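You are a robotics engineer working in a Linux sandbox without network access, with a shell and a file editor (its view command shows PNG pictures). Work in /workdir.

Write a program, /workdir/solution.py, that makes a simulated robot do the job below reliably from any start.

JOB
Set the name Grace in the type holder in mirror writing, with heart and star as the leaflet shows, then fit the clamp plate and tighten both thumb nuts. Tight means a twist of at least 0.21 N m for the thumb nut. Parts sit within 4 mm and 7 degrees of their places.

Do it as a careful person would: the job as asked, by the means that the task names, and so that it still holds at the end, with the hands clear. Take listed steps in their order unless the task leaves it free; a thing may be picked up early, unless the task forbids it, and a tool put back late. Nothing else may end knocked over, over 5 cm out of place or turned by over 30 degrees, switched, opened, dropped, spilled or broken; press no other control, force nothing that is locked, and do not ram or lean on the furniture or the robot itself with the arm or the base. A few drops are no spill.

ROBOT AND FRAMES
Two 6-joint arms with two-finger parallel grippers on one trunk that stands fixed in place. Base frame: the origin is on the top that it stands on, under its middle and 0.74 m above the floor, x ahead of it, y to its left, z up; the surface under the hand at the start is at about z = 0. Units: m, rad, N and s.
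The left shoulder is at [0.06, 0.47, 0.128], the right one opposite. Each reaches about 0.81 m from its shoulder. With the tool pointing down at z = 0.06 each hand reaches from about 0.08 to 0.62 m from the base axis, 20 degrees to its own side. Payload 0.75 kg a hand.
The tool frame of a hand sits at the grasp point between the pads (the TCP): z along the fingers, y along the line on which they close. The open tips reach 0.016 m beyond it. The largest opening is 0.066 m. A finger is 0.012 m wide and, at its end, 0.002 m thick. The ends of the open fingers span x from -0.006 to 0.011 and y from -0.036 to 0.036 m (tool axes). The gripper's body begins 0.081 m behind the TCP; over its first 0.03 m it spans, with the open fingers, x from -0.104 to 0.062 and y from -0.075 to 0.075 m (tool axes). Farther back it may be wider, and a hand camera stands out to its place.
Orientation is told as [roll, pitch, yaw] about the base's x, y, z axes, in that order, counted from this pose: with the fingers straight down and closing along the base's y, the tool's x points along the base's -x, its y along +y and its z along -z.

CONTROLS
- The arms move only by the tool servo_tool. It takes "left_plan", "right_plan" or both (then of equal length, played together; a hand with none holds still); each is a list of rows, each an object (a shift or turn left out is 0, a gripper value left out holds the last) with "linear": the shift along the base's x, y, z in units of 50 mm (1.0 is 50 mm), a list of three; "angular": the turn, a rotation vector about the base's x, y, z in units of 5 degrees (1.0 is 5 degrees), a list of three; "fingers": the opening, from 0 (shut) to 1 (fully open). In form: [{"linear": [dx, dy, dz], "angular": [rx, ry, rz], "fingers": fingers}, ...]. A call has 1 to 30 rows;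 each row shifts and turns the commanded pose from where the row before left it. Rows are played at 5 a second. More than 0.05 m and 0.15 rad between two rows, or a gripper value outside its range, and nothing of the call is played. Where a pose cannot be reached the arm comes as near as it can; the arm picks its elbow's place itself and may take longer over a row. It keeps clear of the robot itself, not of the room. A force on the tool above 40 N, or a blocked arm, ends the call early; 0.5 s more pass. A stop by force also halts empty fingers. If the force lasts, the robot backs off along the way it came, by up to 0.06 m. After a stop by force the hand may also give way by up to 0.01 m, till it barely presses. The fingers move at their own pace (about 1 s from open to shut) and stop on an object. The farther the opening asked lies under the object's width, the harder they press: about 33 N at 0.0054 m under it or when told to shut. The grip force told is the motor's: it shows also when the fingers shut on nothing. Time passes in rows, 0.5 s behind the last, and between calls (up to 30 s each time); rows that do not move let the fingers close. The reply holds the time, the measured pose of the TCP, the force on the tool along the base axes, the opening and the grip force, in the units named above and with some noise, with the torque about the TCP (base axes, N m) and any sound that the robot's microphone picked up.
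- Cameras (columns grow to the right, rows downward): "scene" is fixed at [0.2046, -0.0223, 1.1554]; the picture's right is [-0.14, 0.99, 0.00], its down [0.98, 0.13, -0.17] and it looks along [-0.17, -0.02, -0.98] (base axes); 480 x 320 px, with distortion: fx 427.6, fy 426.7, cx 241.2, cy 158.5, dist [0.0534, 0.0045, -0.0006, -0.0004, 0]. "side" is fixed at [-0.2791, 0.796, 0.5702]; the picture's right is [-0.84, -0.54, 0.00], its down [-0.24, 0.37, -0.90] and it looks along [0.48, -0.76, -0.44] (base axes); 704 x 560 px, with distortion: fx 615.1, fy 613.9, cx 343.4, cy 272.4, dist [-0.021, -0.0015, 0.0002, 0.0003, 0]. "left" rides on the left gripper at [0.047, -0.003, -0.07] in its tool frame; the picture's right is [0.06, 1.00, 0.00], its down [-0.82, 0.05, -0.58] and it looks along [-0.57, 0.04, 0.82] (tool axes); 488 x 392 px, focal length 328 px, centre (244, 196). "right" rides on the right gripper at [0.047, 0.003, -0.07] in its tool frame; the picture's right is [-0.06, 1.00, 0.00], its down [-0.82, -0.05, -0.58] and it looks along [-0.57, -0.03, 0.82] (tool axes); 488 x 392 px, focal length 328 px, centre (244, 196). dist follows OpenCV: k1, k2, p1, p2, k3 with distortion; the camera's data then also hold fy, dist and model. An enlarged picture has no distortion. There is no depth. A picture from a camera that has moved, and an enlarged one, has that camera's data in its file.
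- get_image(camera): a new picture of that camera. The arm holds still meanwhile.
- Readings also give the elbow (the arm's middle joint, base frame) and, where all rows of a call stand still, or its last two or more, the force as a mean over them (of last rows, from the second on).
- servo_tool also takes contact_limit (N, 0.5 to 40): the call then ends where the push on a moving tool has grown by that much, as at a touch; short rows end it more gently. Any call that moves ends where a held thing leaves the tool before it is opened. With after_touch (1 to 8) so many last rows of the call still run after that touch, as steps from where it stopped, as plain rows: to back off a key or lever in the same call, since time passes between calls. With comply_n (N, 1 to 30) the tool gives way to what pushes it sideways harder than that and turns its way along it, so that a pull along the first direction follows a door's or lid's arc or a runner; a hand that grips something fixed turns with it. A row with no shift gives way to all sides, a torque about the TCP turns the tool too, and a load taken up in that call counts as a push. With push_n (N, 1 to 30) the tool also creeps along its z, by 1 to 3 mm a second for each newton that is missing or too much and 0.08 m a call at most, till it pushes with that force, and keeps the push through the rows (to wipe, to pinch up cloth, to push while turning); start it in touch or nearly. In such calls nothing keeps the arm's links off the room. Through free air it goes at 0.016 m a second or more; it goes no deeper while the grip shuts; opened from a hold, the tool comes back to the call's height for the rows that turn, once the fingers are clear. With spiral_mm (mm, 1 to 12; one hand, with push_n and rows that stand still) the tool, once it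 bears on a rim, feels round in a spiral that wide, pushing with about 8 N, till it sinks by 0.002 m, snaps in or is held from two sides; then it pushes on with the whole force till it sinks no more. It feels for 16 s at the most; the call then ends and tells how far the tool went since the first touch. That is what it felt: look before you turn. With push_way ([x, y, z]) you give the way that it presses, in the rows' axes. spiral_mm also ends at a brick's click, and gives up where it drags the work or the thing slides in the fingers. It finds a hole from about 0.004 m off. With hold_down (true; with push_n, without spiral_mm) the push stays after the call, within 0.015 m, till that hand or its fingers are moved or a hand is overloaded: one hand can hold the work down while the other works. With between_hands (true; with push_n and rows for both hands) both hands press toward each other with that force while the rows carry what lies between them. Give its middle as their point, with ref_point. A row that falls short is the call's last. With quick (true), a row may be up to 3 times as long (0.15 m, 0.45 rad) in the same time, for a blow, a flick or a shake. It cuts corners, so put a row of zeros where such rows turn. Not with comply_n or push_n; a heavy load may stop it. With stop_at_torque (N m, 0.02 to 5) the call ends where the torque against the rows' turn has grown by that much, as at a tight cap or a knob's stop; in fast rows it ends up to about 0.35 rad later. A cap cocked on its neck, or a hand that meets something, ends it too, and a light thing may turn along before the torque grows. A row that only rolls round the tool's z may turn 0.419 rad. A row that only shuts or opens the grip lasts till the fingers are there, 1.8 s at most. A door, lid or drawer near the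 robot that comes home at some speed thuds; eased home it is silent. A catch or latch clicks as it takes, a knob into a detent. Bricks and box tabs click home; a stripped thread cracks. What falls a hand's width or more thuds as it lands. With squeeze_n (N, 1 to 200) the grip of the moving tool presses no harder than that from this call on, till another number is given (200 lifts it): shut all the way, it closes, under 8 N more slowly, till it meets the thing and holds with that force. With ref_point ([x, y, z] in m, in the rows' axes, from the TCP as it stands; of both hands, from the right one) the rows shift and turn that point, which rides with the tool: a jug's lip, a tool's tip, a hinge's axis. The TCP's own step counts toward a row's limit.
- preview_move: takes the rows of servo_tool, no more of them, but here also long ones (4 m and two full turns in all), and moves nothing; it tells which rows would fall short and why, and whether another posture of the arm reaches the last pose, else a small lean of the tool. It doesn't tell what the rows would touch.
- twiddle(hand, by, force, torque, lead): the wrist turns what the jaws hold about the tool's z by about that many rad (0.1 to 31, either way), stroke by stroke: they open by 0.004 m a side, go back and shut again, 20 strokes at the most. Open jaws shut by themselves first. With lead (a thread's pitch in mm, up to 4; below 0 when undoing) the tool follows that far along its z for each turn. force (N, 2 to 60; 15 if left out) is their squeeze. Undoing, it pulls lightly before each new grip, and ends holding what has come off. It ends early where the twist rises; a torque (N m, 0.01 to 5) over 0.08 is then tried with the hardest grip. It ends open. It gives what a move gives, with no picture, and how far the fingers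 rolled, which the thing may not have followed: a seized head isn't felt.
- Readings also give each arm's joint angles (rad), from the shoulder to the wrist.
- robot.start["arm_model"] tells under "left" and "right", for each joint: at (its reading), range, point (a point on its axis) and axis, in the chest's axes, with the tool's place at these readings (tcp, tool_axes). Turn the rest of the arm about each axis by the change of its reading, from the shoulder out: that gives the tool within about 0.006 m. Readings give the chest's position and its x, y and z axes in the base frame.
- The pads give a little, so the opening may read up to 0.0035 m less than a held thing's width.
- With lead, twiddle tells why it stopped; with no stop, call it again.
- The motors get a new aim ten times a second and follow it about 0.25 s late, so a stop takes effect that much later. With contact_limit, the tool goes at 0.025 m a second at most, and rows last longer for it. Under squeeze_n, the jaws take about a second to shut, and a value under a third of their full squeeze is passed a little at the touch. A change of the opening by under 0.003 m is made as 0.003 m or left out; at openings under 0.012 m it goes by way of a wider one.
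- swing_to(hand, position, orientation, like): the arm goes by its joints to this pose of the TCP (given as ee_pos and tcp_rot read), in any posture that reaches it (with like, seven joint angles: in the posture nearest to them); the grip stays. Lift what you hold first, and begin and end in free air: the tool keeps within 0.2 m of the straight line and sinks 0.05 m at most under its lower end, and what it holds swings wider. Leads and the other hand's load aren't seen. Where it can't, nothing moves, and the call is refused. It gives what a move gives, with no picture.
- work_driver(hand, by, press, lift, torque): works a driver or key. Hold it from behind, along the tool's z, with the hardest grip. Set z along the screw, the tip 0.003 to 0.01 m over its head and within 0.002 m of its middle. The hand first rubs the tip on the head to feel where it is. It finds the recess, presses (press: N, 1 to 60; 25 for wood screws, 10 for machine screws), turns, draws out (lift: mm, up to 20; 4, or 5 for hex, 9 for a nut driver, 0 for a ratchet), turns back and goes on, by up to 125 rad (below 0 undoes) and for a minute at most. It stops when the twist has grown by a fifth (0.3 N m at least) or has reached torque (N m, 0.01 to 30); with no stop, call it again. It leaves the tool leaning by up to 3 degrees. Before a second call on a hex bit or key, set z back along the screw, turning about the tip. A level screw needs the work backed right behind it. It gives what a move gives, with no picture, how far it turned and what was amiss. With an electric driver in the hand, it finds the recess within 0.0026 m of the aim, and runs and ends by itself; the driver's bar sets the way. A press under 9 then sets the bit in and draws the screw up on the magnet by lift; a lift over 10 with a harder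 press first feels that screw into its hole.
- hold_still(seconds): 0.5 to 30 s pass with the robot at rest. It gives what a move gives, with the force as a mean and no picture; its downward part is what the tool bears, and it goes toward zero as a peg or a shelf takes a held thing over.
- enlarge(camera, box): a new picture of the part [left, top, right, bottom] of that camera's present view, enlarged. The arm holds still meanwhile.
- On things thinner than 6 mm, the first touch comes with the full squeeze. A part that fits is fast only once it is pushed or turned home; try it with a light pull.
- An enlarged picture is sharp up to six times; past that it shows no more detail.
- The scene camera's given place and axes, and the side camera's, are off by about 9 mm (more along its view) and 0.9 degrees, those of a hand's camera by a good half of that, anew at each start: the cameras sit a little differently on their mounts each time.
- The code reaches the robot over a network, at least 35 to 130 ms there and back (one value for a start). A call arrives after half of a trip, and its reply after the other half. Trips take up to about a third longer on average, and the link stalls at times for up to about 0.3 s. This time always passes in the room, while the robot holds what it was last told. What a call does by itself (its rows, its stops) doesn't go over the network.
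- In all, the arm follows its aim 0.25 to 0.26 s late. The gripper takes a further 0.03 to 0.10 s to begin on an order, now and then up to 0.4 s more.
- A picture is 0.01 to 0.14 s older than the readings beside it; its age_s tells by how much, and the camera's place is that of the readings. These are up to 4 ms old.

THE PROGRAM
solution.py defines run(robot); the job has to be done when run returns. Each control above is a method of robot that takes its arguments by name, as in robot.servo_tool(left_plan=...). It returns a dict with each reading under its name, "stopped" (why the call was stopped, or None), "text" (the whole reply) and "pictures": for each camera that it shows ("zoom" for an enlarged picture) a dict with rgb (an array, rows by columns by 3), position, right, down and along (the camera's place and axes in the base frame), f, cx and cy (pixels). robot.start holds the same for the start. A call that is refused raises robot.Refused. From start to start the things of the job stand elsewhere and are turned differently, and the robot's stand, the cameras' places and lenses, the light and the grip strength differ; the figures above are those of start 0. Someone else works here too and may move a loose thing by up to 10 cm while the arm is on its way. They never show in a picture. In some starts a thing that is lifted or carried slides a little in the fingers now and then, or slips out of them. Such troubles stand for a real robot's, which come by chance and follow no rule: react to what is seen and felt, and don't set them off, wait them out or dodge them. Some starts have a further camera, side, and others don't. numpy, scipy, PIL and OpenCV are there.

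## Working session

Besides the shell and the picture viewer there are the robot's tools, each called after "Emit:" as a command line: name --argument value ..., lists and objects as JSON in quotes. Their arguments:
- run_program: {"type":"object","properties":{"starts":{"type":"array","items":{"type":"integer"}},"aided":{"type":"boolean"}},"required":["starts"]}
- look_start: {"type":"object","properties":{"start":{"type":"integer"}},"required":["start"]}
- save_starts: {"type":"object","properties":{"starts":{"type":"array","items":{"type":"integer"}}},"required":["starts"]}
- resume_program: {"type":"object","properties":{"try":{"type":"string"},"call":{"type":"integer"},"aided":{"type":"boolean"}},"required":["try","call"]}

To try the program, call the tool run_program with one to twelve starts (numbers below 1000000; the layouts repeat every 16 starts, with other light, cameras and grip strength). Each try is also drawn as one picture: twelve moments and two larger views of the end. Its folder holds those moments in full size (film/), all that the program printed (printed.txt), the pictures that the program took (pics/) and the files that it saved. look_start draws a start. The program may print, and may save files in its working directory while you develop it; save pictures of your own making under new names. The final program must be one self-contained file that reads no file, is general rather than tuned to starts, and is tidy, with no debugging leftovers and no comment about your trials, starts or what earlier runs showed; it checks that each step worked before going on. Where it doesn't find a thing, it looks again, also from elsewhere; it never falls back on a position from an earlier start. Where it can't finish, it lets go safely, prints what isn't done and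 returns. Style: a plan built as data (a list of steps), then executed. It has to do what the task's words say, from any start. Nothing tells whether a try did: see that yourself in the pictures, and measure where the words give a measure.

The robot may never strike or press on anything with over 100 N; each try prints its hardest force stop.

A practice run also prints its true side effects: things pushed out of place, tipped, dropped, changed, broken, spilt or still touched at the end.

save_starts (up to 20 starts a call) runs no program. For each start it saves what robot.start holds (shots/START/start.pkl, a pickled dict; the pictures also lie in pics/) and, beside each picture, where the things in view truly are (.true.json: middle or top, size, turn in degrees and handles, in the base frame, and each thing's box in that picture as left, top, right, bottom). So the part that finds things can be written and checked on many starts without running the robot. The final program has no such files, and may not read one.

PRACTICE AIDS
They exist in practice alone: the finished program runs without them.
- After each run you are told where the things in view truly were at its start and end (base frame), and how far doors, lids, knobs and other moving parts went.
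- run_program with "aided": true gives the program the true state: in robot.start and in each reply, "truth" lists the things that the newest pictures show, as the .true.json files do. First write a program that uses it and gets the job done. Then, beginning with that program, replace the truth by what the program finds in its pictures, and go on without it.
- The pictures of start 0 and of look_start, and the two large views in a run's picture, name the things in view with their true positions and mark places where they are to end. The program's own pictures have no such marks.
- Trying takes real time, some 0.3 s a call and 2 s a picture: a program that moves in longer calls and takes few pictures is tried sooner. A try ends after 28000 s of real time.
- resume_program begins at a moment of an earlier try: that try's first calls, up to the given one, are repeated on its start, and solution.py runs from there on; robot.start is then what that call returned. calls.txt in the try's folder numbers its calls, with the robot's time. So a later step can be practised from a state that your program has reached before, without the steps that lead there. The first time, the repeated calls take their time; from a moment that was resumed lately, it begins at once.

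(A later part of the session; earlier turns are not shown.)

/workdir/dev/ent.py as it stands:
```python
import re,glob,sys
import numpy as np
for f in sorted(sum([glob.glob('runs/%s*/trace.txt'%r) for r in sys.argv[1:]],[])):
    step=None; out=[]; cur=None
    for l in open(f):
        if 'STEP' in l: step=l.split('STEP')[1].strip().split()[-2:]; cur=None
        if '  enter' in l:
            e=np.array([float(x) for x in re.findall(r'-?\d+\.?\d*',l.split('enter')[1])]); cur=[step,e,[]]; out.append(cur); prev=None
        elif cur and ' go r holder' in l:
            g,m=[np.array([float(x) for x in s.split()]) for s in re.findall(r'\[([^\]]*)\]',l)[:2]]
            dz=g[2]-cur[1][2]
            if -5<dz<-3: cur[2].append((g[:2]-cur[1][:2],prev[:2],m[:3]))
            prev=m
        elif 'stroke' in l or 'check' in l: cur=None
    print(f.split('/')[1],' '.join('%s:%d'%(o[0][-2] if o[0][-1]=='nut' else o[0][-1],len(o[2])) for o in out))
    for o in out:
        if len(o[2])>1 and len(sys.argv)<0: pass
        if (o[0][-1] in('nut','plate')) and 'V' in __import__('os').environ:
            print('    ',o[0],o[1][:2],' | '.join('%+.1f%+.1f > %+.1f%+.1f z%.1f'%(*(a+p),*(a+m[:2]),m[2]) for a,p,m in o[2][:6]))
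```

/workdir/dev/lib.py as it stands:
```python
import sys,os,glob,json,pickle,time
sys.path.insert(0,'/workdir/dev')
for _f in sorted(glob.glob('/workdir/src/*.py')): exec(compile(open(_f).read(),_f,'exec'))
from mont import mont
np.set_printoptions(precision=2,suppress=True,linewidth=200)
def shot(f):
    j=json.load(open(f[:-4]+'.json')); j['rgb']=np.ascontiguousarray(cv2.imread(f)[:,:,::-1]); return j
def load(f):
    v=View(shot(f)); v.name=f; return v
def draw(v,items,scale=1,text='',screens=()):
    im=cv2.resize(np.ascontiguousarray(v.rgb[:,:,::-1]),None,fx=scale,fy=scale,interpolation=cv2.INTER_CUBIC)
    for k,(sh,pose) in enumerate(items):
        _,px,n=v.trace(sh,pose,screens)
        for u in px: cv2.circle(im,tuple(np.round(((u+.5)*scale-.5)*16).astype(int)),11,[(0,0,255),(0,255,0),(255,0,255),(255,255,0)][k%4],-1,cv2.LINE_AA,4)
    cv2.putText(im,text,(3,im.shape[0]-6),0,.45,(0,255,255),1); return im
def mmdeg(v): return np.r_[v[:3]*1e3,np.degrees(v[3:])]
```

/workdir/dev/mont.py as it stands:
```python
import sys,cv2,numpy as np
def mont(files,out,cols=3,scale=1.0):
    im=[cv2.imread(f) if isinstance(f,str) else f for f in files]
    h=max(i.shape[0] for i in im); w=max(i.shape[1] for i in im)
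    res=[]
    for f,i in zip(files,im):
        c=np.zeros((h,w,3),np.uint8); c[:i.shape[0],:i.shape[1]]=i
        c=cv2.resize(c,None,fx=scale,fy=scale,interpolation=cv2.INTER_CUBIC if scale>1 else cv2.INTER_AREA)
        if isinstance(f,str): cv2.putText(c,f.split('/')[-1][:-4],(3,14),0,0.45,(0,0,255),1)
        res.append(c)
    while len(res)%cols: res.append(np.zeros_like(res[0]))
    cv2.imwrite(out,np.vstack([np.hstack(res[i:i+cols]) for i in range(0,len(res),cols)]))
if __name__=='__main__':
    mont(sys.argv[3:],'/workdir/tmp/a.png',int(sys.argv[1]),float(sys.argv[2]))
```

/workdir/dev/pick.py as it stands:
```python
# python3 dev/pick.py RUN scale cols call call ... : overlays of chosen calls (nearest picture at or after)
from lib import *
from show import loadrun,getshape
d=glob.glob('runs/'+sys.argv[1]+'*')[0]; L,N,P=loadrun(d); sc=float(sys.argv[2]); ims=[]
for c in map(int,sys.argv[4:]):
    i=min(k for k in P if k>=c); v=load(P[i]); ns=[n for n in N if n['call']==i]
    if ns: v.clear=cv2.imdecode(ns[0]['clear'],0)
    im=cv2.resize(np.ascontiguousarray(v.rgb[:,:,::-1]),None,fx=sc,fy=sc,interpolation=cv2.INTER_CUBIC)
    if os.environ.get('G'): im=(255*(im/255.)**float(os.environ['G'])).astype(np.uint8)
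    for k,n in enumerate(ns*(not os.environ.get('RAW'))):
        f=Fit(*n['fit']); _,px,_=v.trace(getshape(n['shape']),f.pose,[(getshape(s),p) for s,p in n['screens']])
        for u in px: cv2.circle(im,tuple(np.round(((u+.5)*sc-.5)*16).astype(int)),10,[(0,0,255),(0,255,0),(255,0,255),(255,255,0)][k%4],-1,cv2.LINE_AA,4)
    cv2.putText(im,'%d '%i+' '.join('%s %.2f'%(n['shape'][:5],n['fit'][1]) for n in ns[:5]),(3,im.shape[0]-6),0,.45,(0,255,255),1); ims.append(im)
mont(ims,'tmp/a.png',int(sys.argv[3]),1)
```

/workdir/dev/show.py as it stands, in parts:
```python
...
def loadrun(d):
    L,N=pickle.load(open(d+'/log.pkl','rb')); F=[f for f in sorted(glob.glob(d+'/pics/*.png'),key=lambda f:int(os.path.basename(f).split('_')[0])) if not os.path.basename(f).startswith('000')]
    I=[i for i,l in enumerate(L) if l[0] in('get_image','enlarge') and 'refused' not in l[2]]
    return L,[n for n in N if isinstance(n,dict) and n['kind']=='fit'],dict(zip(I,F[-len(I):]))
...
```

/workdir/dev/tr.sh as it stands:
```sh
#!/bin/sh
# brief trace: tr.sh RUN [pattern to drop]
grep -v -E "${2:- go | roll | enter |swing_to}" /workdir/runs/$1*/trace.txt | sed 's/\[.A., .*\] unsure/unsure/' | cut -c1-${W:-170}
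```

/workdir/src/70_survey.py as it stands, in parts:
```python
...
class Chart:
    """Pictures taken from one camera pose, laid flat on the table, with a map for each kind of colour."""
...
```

```bash
cd /workdir; cat > dev/s9.py <<'E'
# python3 dev/s9.py RUN:call ...: chart and colour kinds
from lib import *
from show import loadrun
COL=dict(table=(200,200,200),wood=(60,120,170),red=(0,0,255),teal=(160,160,0),blue=(255,0,0),brass=(0,220,255),black=(90,0,90))
def chart(a):
    r,c=a.split(':'); d=glob.glob('runs/'+r+'*')[0]; L,N,P=loadrun(d); I=[i for i in P if L[i][0]=='enlarge']
    g=next(g for g in np.split(I,np.flatnonzero(np.diff(I)>1)+1) if g[-1]>=int(c)); V=[load(P[i]) for i in g]; return Chart(V,V[0].told)
if __name__=='__main__':
  ims=[]
  for a in sys.argv[1:]:
    ch=chart(a); k=np.zeros((420,280,3),np.uint8)
    for n,c in COL.items(): k[ch.kinds[n]>0]=c
    rot=lambda im:cv2.resize(np.ascontiguousarray(np.rot90(im)[:,::-1][:,:]),(750,500),interpolation=cv2.INTER_AREA)
    ims+=[rot(np.clip(ch.image[...,::-1],0,255).astype(np.uint8)),rot(k)]
  mont(ims,'tmp/a.png',2,1)
E
python3 dev/s9.py 044_start130:10 044_start133:240 044_start133:290; W=200 dev/tr.sh 044_start133 | head -40
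```

```text
0 t0 STEP find the hand cameras' places
12 t26 ## find the hand cameras' places: the hand cameras do not show the fingers
20 t36 STEP measure the holder
43 t36   take_in unsure set() room 0.042 [array([ 0.23, -0.02]), array([0.46, 0.25])] C0.94 B0.94 G0.94 A0.93 R0.92 K0.92 he0.91 st0.90 E0.89 he0.58 st0.56
45 t54   hover HO0.87 rowX []
47 t57   hover HO0.83 rowX []
49 t61   hover HO0.82 rowX []
49 t61 STEP set the type star
50 t67   pick right star False [  0.   0.   0.   0. 180.   0.] 0.066
67 t89   pick left star True [ -0.4   0.1 -28.3   0.    0.1   0.2] 0.0202
74 t101   put_down left [-0.4, -0.1, -0.4]
86 t114   pick right star True [  -1.1   -0.1  -29.2   -0.3    0.6 -179.8] 0.0202
88 t118   hover st0.85 HO0.76 rowX []
108 t135   check star [ 0.5  0.5  1.5  0.  -0.1 -0.2] st0.85
108 t135 STEP set the type E
108 t135   pick right E False [  0.   0.   0.   0. 180.   0.] 0.0322
123 t155   pick left E True [ -0.7   0.  -28.3  -0.1   0.3   0.1] 0.0202
131 t169   put_down left [1.4, -1.9, 0.8]
143 t183   pick right E True [  -1.5   -0.1  -28.2   -0.7    0.7 -179.7] 0.0202
145 t186   hover E0.90 HO0.77 st0.94 rowX [-52.8]
167 t205   check E [ 0.   0.3  0.7 -0.  -0.3 -0.2] E0.81
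167 t205 STEP set the type C
167 t205   pick right C False [  0.   0.   0.   0. 180.   0.] 0.0322
178 t222   pick left C True [ -1.7  -0.  -28.7   0.    0.4   0.1] 0.0202
185 t234   put_down left [2.7, -1.0, 0.7]
195 t246   pick right C True [  -0.4   -0.   -29.4   -1.1    0.8 -180. ] 0.0202
197 t250   hover C0.86 HO0.78 st0.98 E0.00 rowX [-52.5 -35.1]
217 t267   check C [ 0.2  0.2  0.6  0.1 -0.3 -0.1] C0.79
217 t267 STEP set the type A
217 t267   pick right A False [  0.   0.   0.   0. 180.   0.] 0.0322
230 t284   pick left A True [ -1.    0.  -29.   -0.1   0.3  -0.1] 0.0202
232 t287   ! servo_tool stopped in row 12 (left hand): the held thing left the tool; the commanded pose is now the measured one []
232 t287 ## set the type A: the left arm was stopped: stopped in row 12 (left hand): the held thing left the tool; the commanded pose is now the measured one
263 t308   take_in unsure {'A'} room 0.028 [array([ 0.26, -0.01]), array([0.46, 0.25])] B0.94 R0.94 K0.92 G0.91 he0.91 st0.83 C0.81 st0.76 C0.73 C0.66 he0.58
269 t340   inspect A on its side [229.  11.  -3.  -0.  -0. 169.] {'A': (0.24, 0.23, 0.25), 'side': (0.88, 0.77, 1.0), ' end': (0.5, 0.3, 0.71), 'head': (0.59, 0.61, 0.56)}
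278 t363 ## set the type A: the fingers did not close on A on its side
307 t380   take_in unsure {'A'} room 0.024 [array([0.19, 0.  ]), array([0.46, 0.25])] G0.94 K0.93 R0.91 he0.90 B0.90 st0.84 C0.79 st0.77 C0.72 C0.63 C0.61
313 t411   inspect A on its side [229.   8.  -3.  -1.   0. 171.] {'A': (0.23, 0.24, 0.22), 'side': (0.85, 0.7, 1.0), ' end': (0.61, 0.75, 0.46), 'head': (0.58, 0.58, 0.58)}
323 t434   pick left A on its side True [  0.8   2.9 -23.8   0.5   5.5   7.3] 0.0263
328 t434 ## set the type A: there is no room to put A on its side down
```

View /workdir/tmp/a.png

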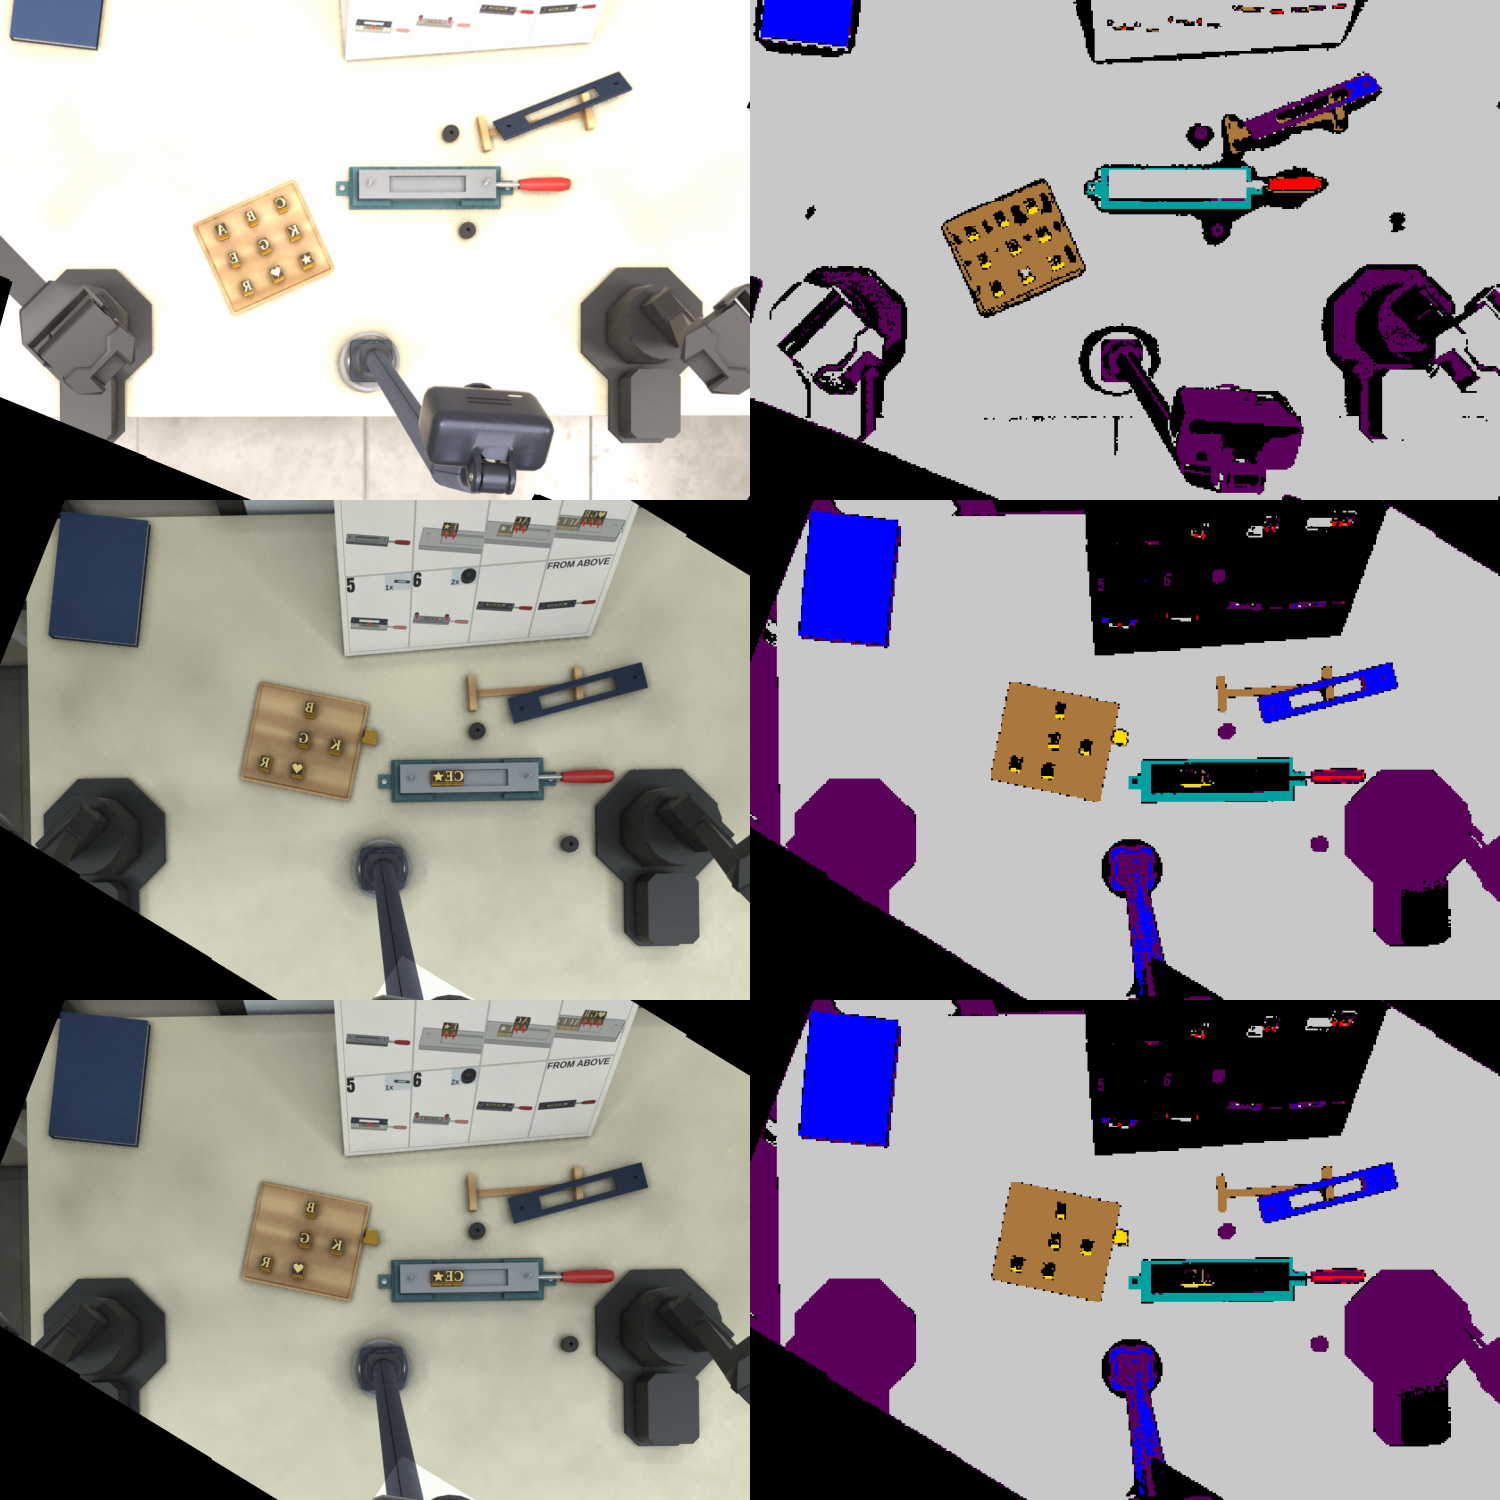

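```bash
cd /workdir && V=1 python3 dev/ent.py 043 044 | grep -v "^ .*\] [^|]*$" | cut -c1-230; dev/tr.sh 044_start137 " roll " | sed -n '/STEP screw on the far/,/stroke/p' | awk 'NR<12 || /12.6\]|8.7\]|##|enter|stroke/' | cut -c1-130
```

```text
043_start118 star:1 E:1 C:1 A:1 R:1 G:1 heart:1 plate:1 far:2 near:1
     ['far', 'nut'] [-98.3   0.4] +0.0-0.7 > -1.1+0.8 z5.4 | +0.1-0.3 > -0.1-0.9 z0.4
043_start119 star:1 E:1 C:1 A:1 R:1 G:1 heart:1 plate:1 far:1 near:2
     ['near', 'nut'] [98.  -0.4] +0.4+0.3 > -0.2+0.6 z3.4 | -0.3+0.3 > +0.3-0.8 z0.4
043_start120 star:1 E:1 C:1 A:1 R:1 G:1 heart:1 plate:1 far:1 near:1
043_start121 star:1 E:1 C:1 A:1 R:1 G:1 heart:1 plate:2 far:3 near:1
     ['clamp', 'plate'] [0. 0.] -0.8-0.2 > -1.5+0.4 z4.4 | +0.4-0.3 > +0.6-0.1 z-0.8
     ['far', 'nut'] [-97.7   0.3] -0.2+0.3 > -0.4-0.3 z3.7 | +0.2+0.3 > -0.8+1.1 z4.6 | +0.8-0.6 > +0.7-0.9 z1.2
043_start122 star:1 E:1 C:1 A:1 R:1 G:1 heart:1 plate:1 far:2 near:8
     ['far', 'nut'] [-98.    0.1] -0.9+0.0 > -1.1+0.7 z4.3 | +0.4-0.4 > -0.4-0.3 z0.4
     ['near', 'nut'] [97.5  0. ] -0.4+0.4 > -0.7+1.4 z4.1 | -0.0-1.0 > -0.8-0.8 z4.1 | +1.2+0.0 > +1.1-0.2 z3.2 | +0.3-0.7 > -0.4+0.5 z4.1 | -0.0-1.6 > -1.2+0.9 z4.2 | +1.2+0.1 > +1.0+0.1 z3.7
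043_start123 star:1 E:1 C:1 A:1 R:1 G:1 heart:1 plate:1 far:1 near:2
     ['near', 'nut'] [97.6  0.1] +0.5+0.2 > +0.0+1.5 z4.7 | -0.2-0.4 > -0.1-1.2 z0.1
043_start124 star:1 E:1 C:1 A:1 R:1 G:1 heart:1 plate:2 far:1 near:1
     ['clamp', 'plate'] [0. 0.] +0.2+0.8 > -0.1+1.4 z3.6 | +0.6-0.7 > +0.7+0.1 z-0.3
043_start125 star:1 E:1 C:1 A:1 R:1 G:1 heart:1 plate:1 far:2 near:3
     ['far', 'nut'] [-98.1   0.1] -0.1-0.4 > -0.7+1.0 z4.6 | +1.0-1.2 > +0.1-0.7 z-0.4
     ['near', 'nut'] [98.7  0.1] +0.8+0.2 > +0.4+1.4 z4.3 | -1.0+0.2 > -0.5+0.2 z4.0 | +0.4-0.8 > +0.1-0.6 z0.9
043_start126 star:1 E:1 C:1 A:1 R:1 G:1 heart:1 plate:1 far:2 near:4
     ['far', 'nut'] [-98.1   0.8] -0.5+0.2 > -1.2+0.7 z5.2 | +0.4-0.2 > +0.0-0.7 z0.2
     ['near', 'nut'] [98.8 -0.1] +0.6-0.1 > -0.4+0.2 z3.8 | -0.1+0.4 > -0.4+0.7 z3.1 | +0.7-0.1 > +0.3+0.6 z3.6 | +0.6-1.4 > -0.3-0.4 z0.8
043_start127 star:1 E:1 C:1 A:1 R:1 G:1 heart:1 plate:1 far:1 near:1
044_start128 star:1 E:1 C:1 A:1 R:1 G:1 heart:1 plate:1 far:2 near:1
     ['far', 'nut'] [-99.    0.2] -0.1+1.0 > -0.5+0.5 z3.8 | +0.3-0.4 > +0.1-0.5 z-2.0
044_start129 star:1 E:1 C:1 A:1 R:1 G:1 heart:1 plate:1 far:2 near:1
     ['far', 'nut'] [-97.5   0.2] +0.3+0.5 > -0.1+1.5 z4.5 | -0.4+0.1 > +0.0-0.8 z-0.3
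044_start130 star:1 E:1 C:1 A:1 R:1 G:1 heart:1
044_start131 star:1 E:1 C:1 A:1 R:1 G:1 heart:1 plate:1 far:1 near:1
044_start132 star:1 E:1 C:1 A:1 R:1 G:1 heart:1 plate:1 far:1 near:1
044_start133 star:1 E:1 C:1
044_start134 star:1 E:1 C:1 A:1 R:1 G:1 heart:1 plate:1 far:2 near:1
     ['far', 'nut'] [-97.7   0.4] -0.6+0.0 > -1.0+0.7 z4.9 | +0.8-0.3 > +0.4-1.1 z1.9
044_start135 star:1 E:1 C:1 A:1 R:1 G:1 heart:1 plate:6 far:1 near:2
     ['clamp', 'plate'] [0. 0.] -0.6+0.1 > -1.0+0.3 z4.1 | +0.4+0.2 > +0.8+0.6 z3.7 | -0.2+0.4 > -0.1+0.4 z6.3 | -0.8+0.0 > -1.2+0.3 z4.5 | +0.8-1.0 > -0.9+0.3 z4.9 | +0.3+0.6 > +1.3-0.4 z0.3
     ['near', 'nut'] [99.6  0.3] -0.3+0.1 > -0.3+0.4 z2.0 | +0.6-0.2 > +0.2+0.0 z-0.3
044_start136 star:1 E:1 C:1 A:1 R:1 G:1 heart:1 plate:2 far:1 near:1
     ['clamp', 'plate'] [0. 0.] -0.1-0.5 > -1.0+0.7 z4.7 | +0.6-0.2 > +0.2+0.6 z1.6
044_start137 star:1 E:1 C:1 A:1 R:1 G:1 heart:1 plate:3 far:12 far:2 near:2
     ['clamp', 'plate'] [0. 0.] -0.6-0.5 > -2.3-0.3 z5.0 | -0.5+0.1 > -1.7+0.1 z5.6 | +0.8-0.3 > +0.6-0.1 z1.2
     ['far', 'nut'] [-97.6   0.2] +0.0+0.4 > -1.4+1.1 z5.5 | +0.4-1.0 > +0.1-0.9 z0.6 | +0.8+0.2 > +0.6+0.5 z5.8 | -0.4-0.2 > +0.2-0.8 z0.6 | -0.0-1.0 > -0.0-0.7 z0.7 | -0.0-0.1 > -0.2-0.3 z1.6
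     ['far', 'nut'] [-97.4   1.3] +0.5+0.1 > -0.4+1.3 z4.5 | -0.3-0.7 > -0.2-1.0 z0.1
     ['near', 'nut'] [99.6  0.2] +0.5+0.4 > -0.8+1.9 z3.9 | -0.3-0.3 > +0.0-0.8 z0.5
044_start138 star:1 E:1 C:1 A:1 R:1 G:1 heart:1 plate:1 far:2 near:1
     ['far', 'nut'] [-98.    0.3] +0.6+0.2 > -1.5+1.7 z4.3 | +0.6-0.5 > -0.3-0.5 z0.8
044_start139 star:1 E:1 C:1 A:1 R:1 G:1 heart:1 plate:1 far:1 near:1
493 t609 STEP screw on the far nut
493 t609   pick right far nut False [  0.   0.   0.   0. 180.   0.] 0.0545
494 t613   pick left far nut False [  0.   0.   0.   0. 180.   0.] 0.0321
494 t613   pick right far nut False [  0.   0.   0.   0. 180.   0.] 0.0545
494 t613   pick left far nut False [  0.   0.   0.   0. 180.   0.] 0.0321
499 t620   go r far nut [  2.5 -14.4  37.3] miss [-0.6  0.1  0.7  0.1  0.1  0.4] F [1.9, -0.6, 0.7] NU0.95
501 t622   go r far nut [ 1.5 -8.4 20.4] miss [-1.   1.6  0.1 -0.2 -0.   0.4] F [0.7, 1.0, 0.6] NU0.96
503 t624   go r far nut [ 1.5 -8.4 20.4] miss [-0.9  1.7 -0.4 -0.   0.   0.3] F [-3.2, -0.6, 0.3] NU0.95
505 t625   go r far nut [ 1.5 -8.4 20.4] miss [-0.3  0.7 -0.6  0.4 -0.  -0.1] F [-1.1, 0.0, -0.7] NU0.95
508 t628   pick right far nut True [ -0.6  -0.  -21.5 -14.4 -17.3  79.2] 0.0268
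513 t640   ! servo_tool None []
536 t678   enter [-97.6   0.2  16. ]
540 t681   go r holder [-97.6   0.2  12.6] miss [-1.4  1.1  5.5 -0.8  0.6  0.1] F [0.9, 0.2, 9.7] NU1.00 st0.82 E0.87 PL0.88
546 t686   go r holder [-97.1  -0.3  12.6] miss [-0.4 -0.4  0.6 -0.9  0.2 -0. ] F [2.1, 2.1, 2.9] NU0.95 st0.81 E0.92 PL0.90
548 t687   go r holder [-97.1  -0.3   8.7] miss [-0.4 -0.3  4.4 -0.8  0.2 -0.1] F [-1.7, -2.2, 6.5] NU0.96 st0.89 E0.92 PL0.93
554 t692   go r holder [-96.5   0.1  12.6] miss [-0.5  0.6  5.8  0.1  0.4  0.2] F [1.2, 0.1, 4.2] NU1.00 st0.87 E0.87 PL0.99
564 t699   go r holder [-97.7  -0.2  12.6] miss [ 0.3 -0.4  0.6 -0.8  0.3 -0.1] F [-0.1, -1.1, 1.7] NU0.97 st0.90 E0.89 PL0.99
566 t701   go r holder [-97.7  -0.2   8.7] miss [ 0.2 -0.4  4.5 -0.8  0.4  0. ] F [-0.7, -1.3, 12.6] NU0.97 st0.88 E0.90 PL0.99
576 t708   go r holder [-97.5  -0.4  12.6] miss [-0.1 -0.1  0.7 -0.7  0.1  0.2] F [-2.1, -2.1, 7.9] NU1.00 st0.90 E0.88 PL0.99
578 t710   go r holder [-97.5  -0.4   8.7] miss [-0.1 -0.   4.4 -0.6  0.2  0.4] F [-3.1, -3.1, 8.7] NU1.00 st0.87 E0.88 PL0.99
586 t716   go r holder [-97.5   0.8  12.6] miss [-0.3 -0.9  1.6 -1.2  0.2  0.6] F [-2.2, -2.2, -0.5] NU1.00 st0.93 E0.85 PL0.99
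588 t717   go r holder [-97.5   0.8   8.7] miss [-0.4 -0.9  4.6 -0.5  0.2  0.2] F [-3.6, -2.2, 8.2] NU1.00 st0.92 E0.89 PL0.99
592 t720   go r holder [-97.3   0.6  12.6] miss [-0.5  0.1  5.7 -0.2  0.4 -0.1] F [-2.3, -0.3, 5.2] NU0.97 st0.91 E0.86 PL0.97
600 t727   go r holder [-96.6  -0.2  12.6] miss [-0.5 -0.2  2.2 -0.   0.4  0.1] F [1.2, 1.9, 0.3] NU0.99 st0.89 E0.88 PL0.99
606 t731   go r holder [-97.7   1.   12.6] miss [-0.8 -0.1  5.7 -0.7  0.3  0.2] F [-2.8, -3.7, 2.5] NU0.96 st0.91 E0.87 PL0.96
614 t737   go r holder [-97.6  -0.3  12.6] miss [ 0.1  0.2  0.6 -0.2 -0.   0.6] F [1.4, -0.9, -3.1] NU1.00 st0.89 E0.87 PL0.99
616 t739   go r holder [-97.6  -0.3   8.7] miss [ 0.1  0.2  4.5 -0.3  0.3  0.4] F [0.5, -0.7, 5.1] NU1.00 st0.87 E0.88 PL0.97
626 t746   go r holder [-96.7   0.8  12.6] miss [-0.9  1.9  5.1 -2.6  0.4  0.2] F [0.9, -0.8, 2.2] NU0.95 st0.85 E0.87 PL0.97
630 t749   go r holder [-97.   -0.3  12.6] miss [-0.4  0.3  0.6  0.2  0.2 -0. ] F [1.6, 3.0, 0.0] NU1.00 st0.88 E0.84 PL0.99
632 t751   go r holder [-97.   -0.3   8.7] miss [-0.5  0.2  4.5  0.2  0.3 -0.1] F [0.2, -0.7, 6.0] NU1.00 st0.89 E0.87 PL0.99
632 t751 ## screw on the far nut: far nut does not go in
642 t761   enter [-97.4   1.3  16. ]
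652 t768   go r holder [-97.4   1.3  12.6] miss [-0.4  1.3  4.5 -3.9  0.3  0.1] F [0.2, -1.4, 2.3] NU0.87 st0.89 E0.83 PL0.97
656 t771   go r holder [-97.2   0.8  12.6] miss [-0.4 -0.5  0.1  1.   0.2 -0.6] F [1.3, 1.7, -0.9] NU0.96 st0.88 E0.80 PL0.95
658 t773   go r holder [-97.2   0.8   8.7] miss [-0.4 -0.6  4.1  0.9  0.4  0. ] F [-1.5, -1.1, 0.9] NU0.99 st0.89 E0.79 PL0.96
665 t782   stroke far nut False [-97.3   1.   12.1   0.    0.   -0. ]  tool [ 1.4   0.13 -1.89 -0.12  0.03  0.02] sag [  2. -21.  
```

```bash
cd /workdir && dev/tr.sh 044_start129 " roll " | sed -n '/STEP fit the clamp/,/enter/p' | cut -c1-150; python3 dev/pick.py 044_start129 1 3 443 474 511 517 526 555
```

```text
429 t527 STEP fit the clamp plate
434 t536   go r plate [ 2.   0.  26.8] miss [-0.1  0.2 -2.5  0.3  0.6  0.1] F [1.8, 0.9, 0.4] PL0.94
437 t538   go r plate [ 2.   0.  16.8] miss [-0.4  0.  -1.   0.1  0.2  0.1] F [0.7, 0.7, 0.5] PL0.93
440 t540   go r plate [ 2.   0.  16.8] miss [ 0.2 -0.3 -0.9 -0.1  0.  -0.1] F [0.4, 0.4, -0.2] PL0.94
443 t543   pick right plate True [ -2.3   0.  -15.9   0.2  -0.    0.4] 0.0437
444 t547   ! servo_tool stopped in row 14 (right hand): the held thing left the tool; the commanded pose is now the measured one []
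444 t547 ## fit the clamp plate: the right arm was stopped: stopped in row 14 (right hand): the held thing left the tool; the commanded pose is now th
448 t551   ! swing_to None []
468 t566   take_in unsure set() room 0.056 [array([ 0.16, -0.02]), array([0.39, 0.34])] K0.92 B0.80 he0.66 he0.64 he0.59 st0.59 K0.58 he0.58 he0.57 st
479 t601   drag plate [1. 0. 0.] [[1.7, 0.1, 0.1], [1.4, -4.3, 17.2], [0.4, -0.4, 0.1], [0.9, 1.1, 0.2]]
479 t601 ## fit the clamp plate: the fingers had no room round plate
502 t620   take_in unsure set() room 0.056 [array([ 0.16, -0.02]), array([0.39, 0.34])] K0.92 st0.85 he0.81 B0.78 R0.75 A0.75 st0.72 C0.72 G0.72 he0.6
509 t647   go r plate [ 2.   0.  26.8] miss [ 2.6  0.1 -2.  -0.3 -1.  -0.2] F [-0.9, -0.6, -0.7] PL0.55 PL0.56
511 t649   go r plate [ 2.   0.  26.8] miss [ 0.2 -0.8  0.6  0.2  0.1 -0. ] F [-0.1, -0.1, -0.3] PL0.59
514 t651   go r plate [ 2.   0.  19.5] miss [ 1.5 -1.2  2.6 -0.1 -0.1  0.1] F [2.6, 1.5, 0.3] PL0.58
517 t654   go r plate [ 2.  0. 18.] miss [ 0.9 -1.   1.4  0.  -0.  -0.1] F [3.1, 3.0, 0.2] PL0.58
519 t657 ## fit the clamp plate: the fingers did not close on plate
526 t663 ## fit the clamp plate: plate is not where it was
549 t681   take_in unsure set() room 0.056 [array([ 0.16, -0.02]), array([0.39, 0.34])] K0.89 st0.86 st0.85 B0.82 he0.81 A0.76 R0.72 G0.71 C0.70 he0.6
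556 t708   go r plate [ 2.   0.  26.8] miss [-0.8 -0.5  3.   0.1  0.5 -0.5] F [0.5, -0.8, -0.4] PL0.80
558 t709   go r plate [ 2.   0.  26.8] miss [-0.6 -0.7  1.1 -0.3  0.2 -0.3] F [1.0, 0.2, 0.7] PL0.82
561 t712   go r plate [ 2.   0.  16.8] miss [ 0.   0.5  0.7 -0.2  0.1  0.2] F [1.6, 0.7, 1.9] PL0.85
564 t714   go r plate [ 2.   0.  16.8] miss [-0.1  0.7  0.7 -0.1  0.1  0.1] F [1.6, 1.7, 0.5] PL0.85
567 t717   pick right plate True [ -1.8   0.  -17.5  -0.   -0.4  -0.1] 0.0437
569 t720   hover PL0.84 st0.94 E0.87 C0.75 A0.69 R0.94 rowX [-53.5 -35.5 -18.9  -1.6  16.8  34.8  55.4]
571 t722   go r holder [ 0.  0. 22.] miss [-1.1  1.2  2.5  0.1  0.2 -0.1] F [1.3, 0.8, -2.9] PL0.80 st0.91 E0.85 C0.80 A0.75 R0.88
573 t723   go r holder [ 0.  0. 22.] miss [-0.4  0.1  1.4  0.2  0.2  0. ] F [-0.5, -0.3, -3.6] PL0.83 st0.81 E0.86 C0.83 A0.76 R0.93
573 t723   enter [ 0.  0. 16.]
```

View /workdir/tmp/a.png

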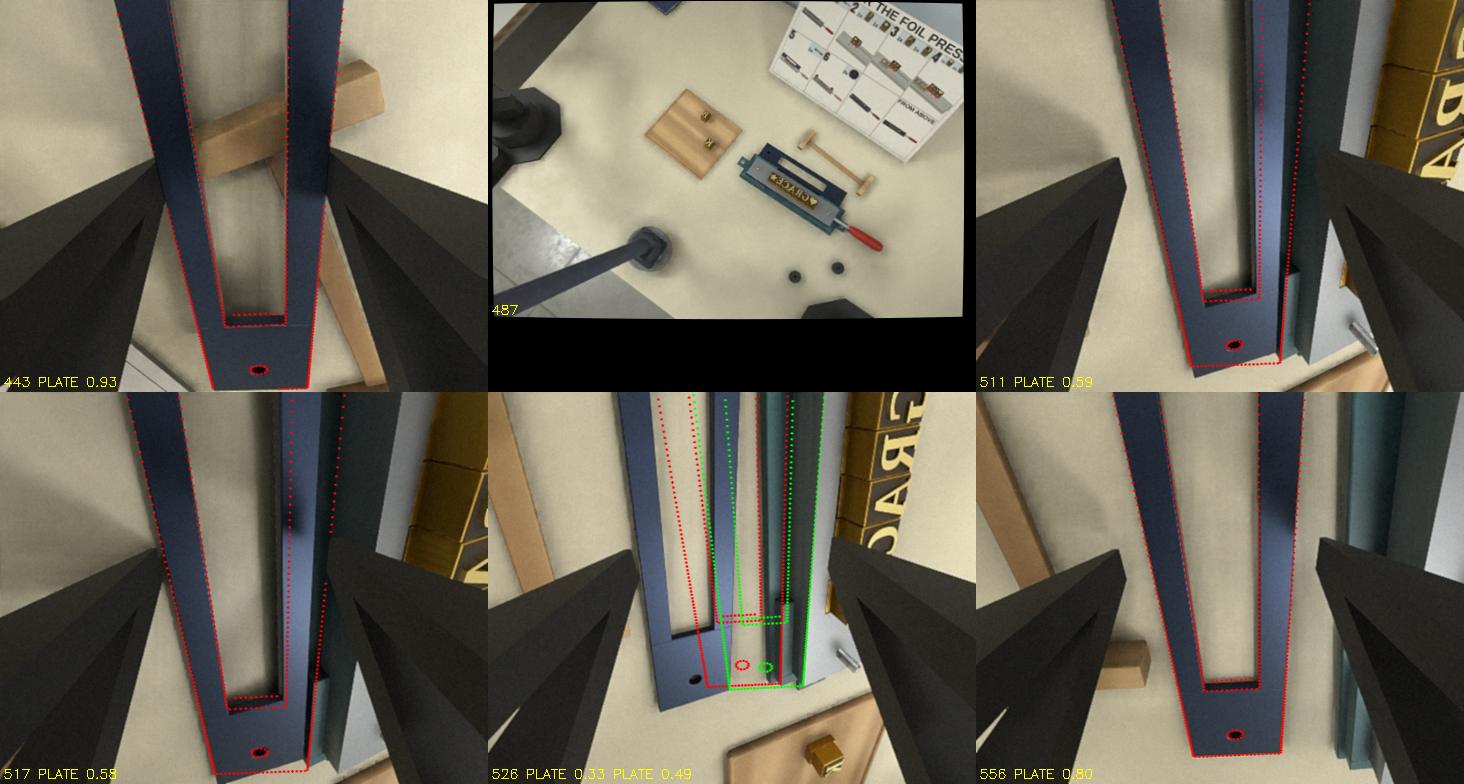

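```bash
cd /workdir && wc -l src/*.py && cat build.sh
```

```text
   85 src/10_geometry.py
   88 src/20_shapes.py
  169 src/30_vision.py
  142 src/40_parts.py
   86 src/50_map.py
  211 src/60_arm.py
  157 src/70_survey.py
  641 src/80_job.py
 1579 total
#!/bin/sh
# ./build.sh            final program;  ./build.sh dev [extra files]   with logging
cd /workdir
if [ "$1" = dev ]; then shift; cat src/*.py "$@" dev/tail.py > solution.py; else cat src/*.py > solution.py; fi
python3 -m py_compile solution.py && wc -l solution.py
```

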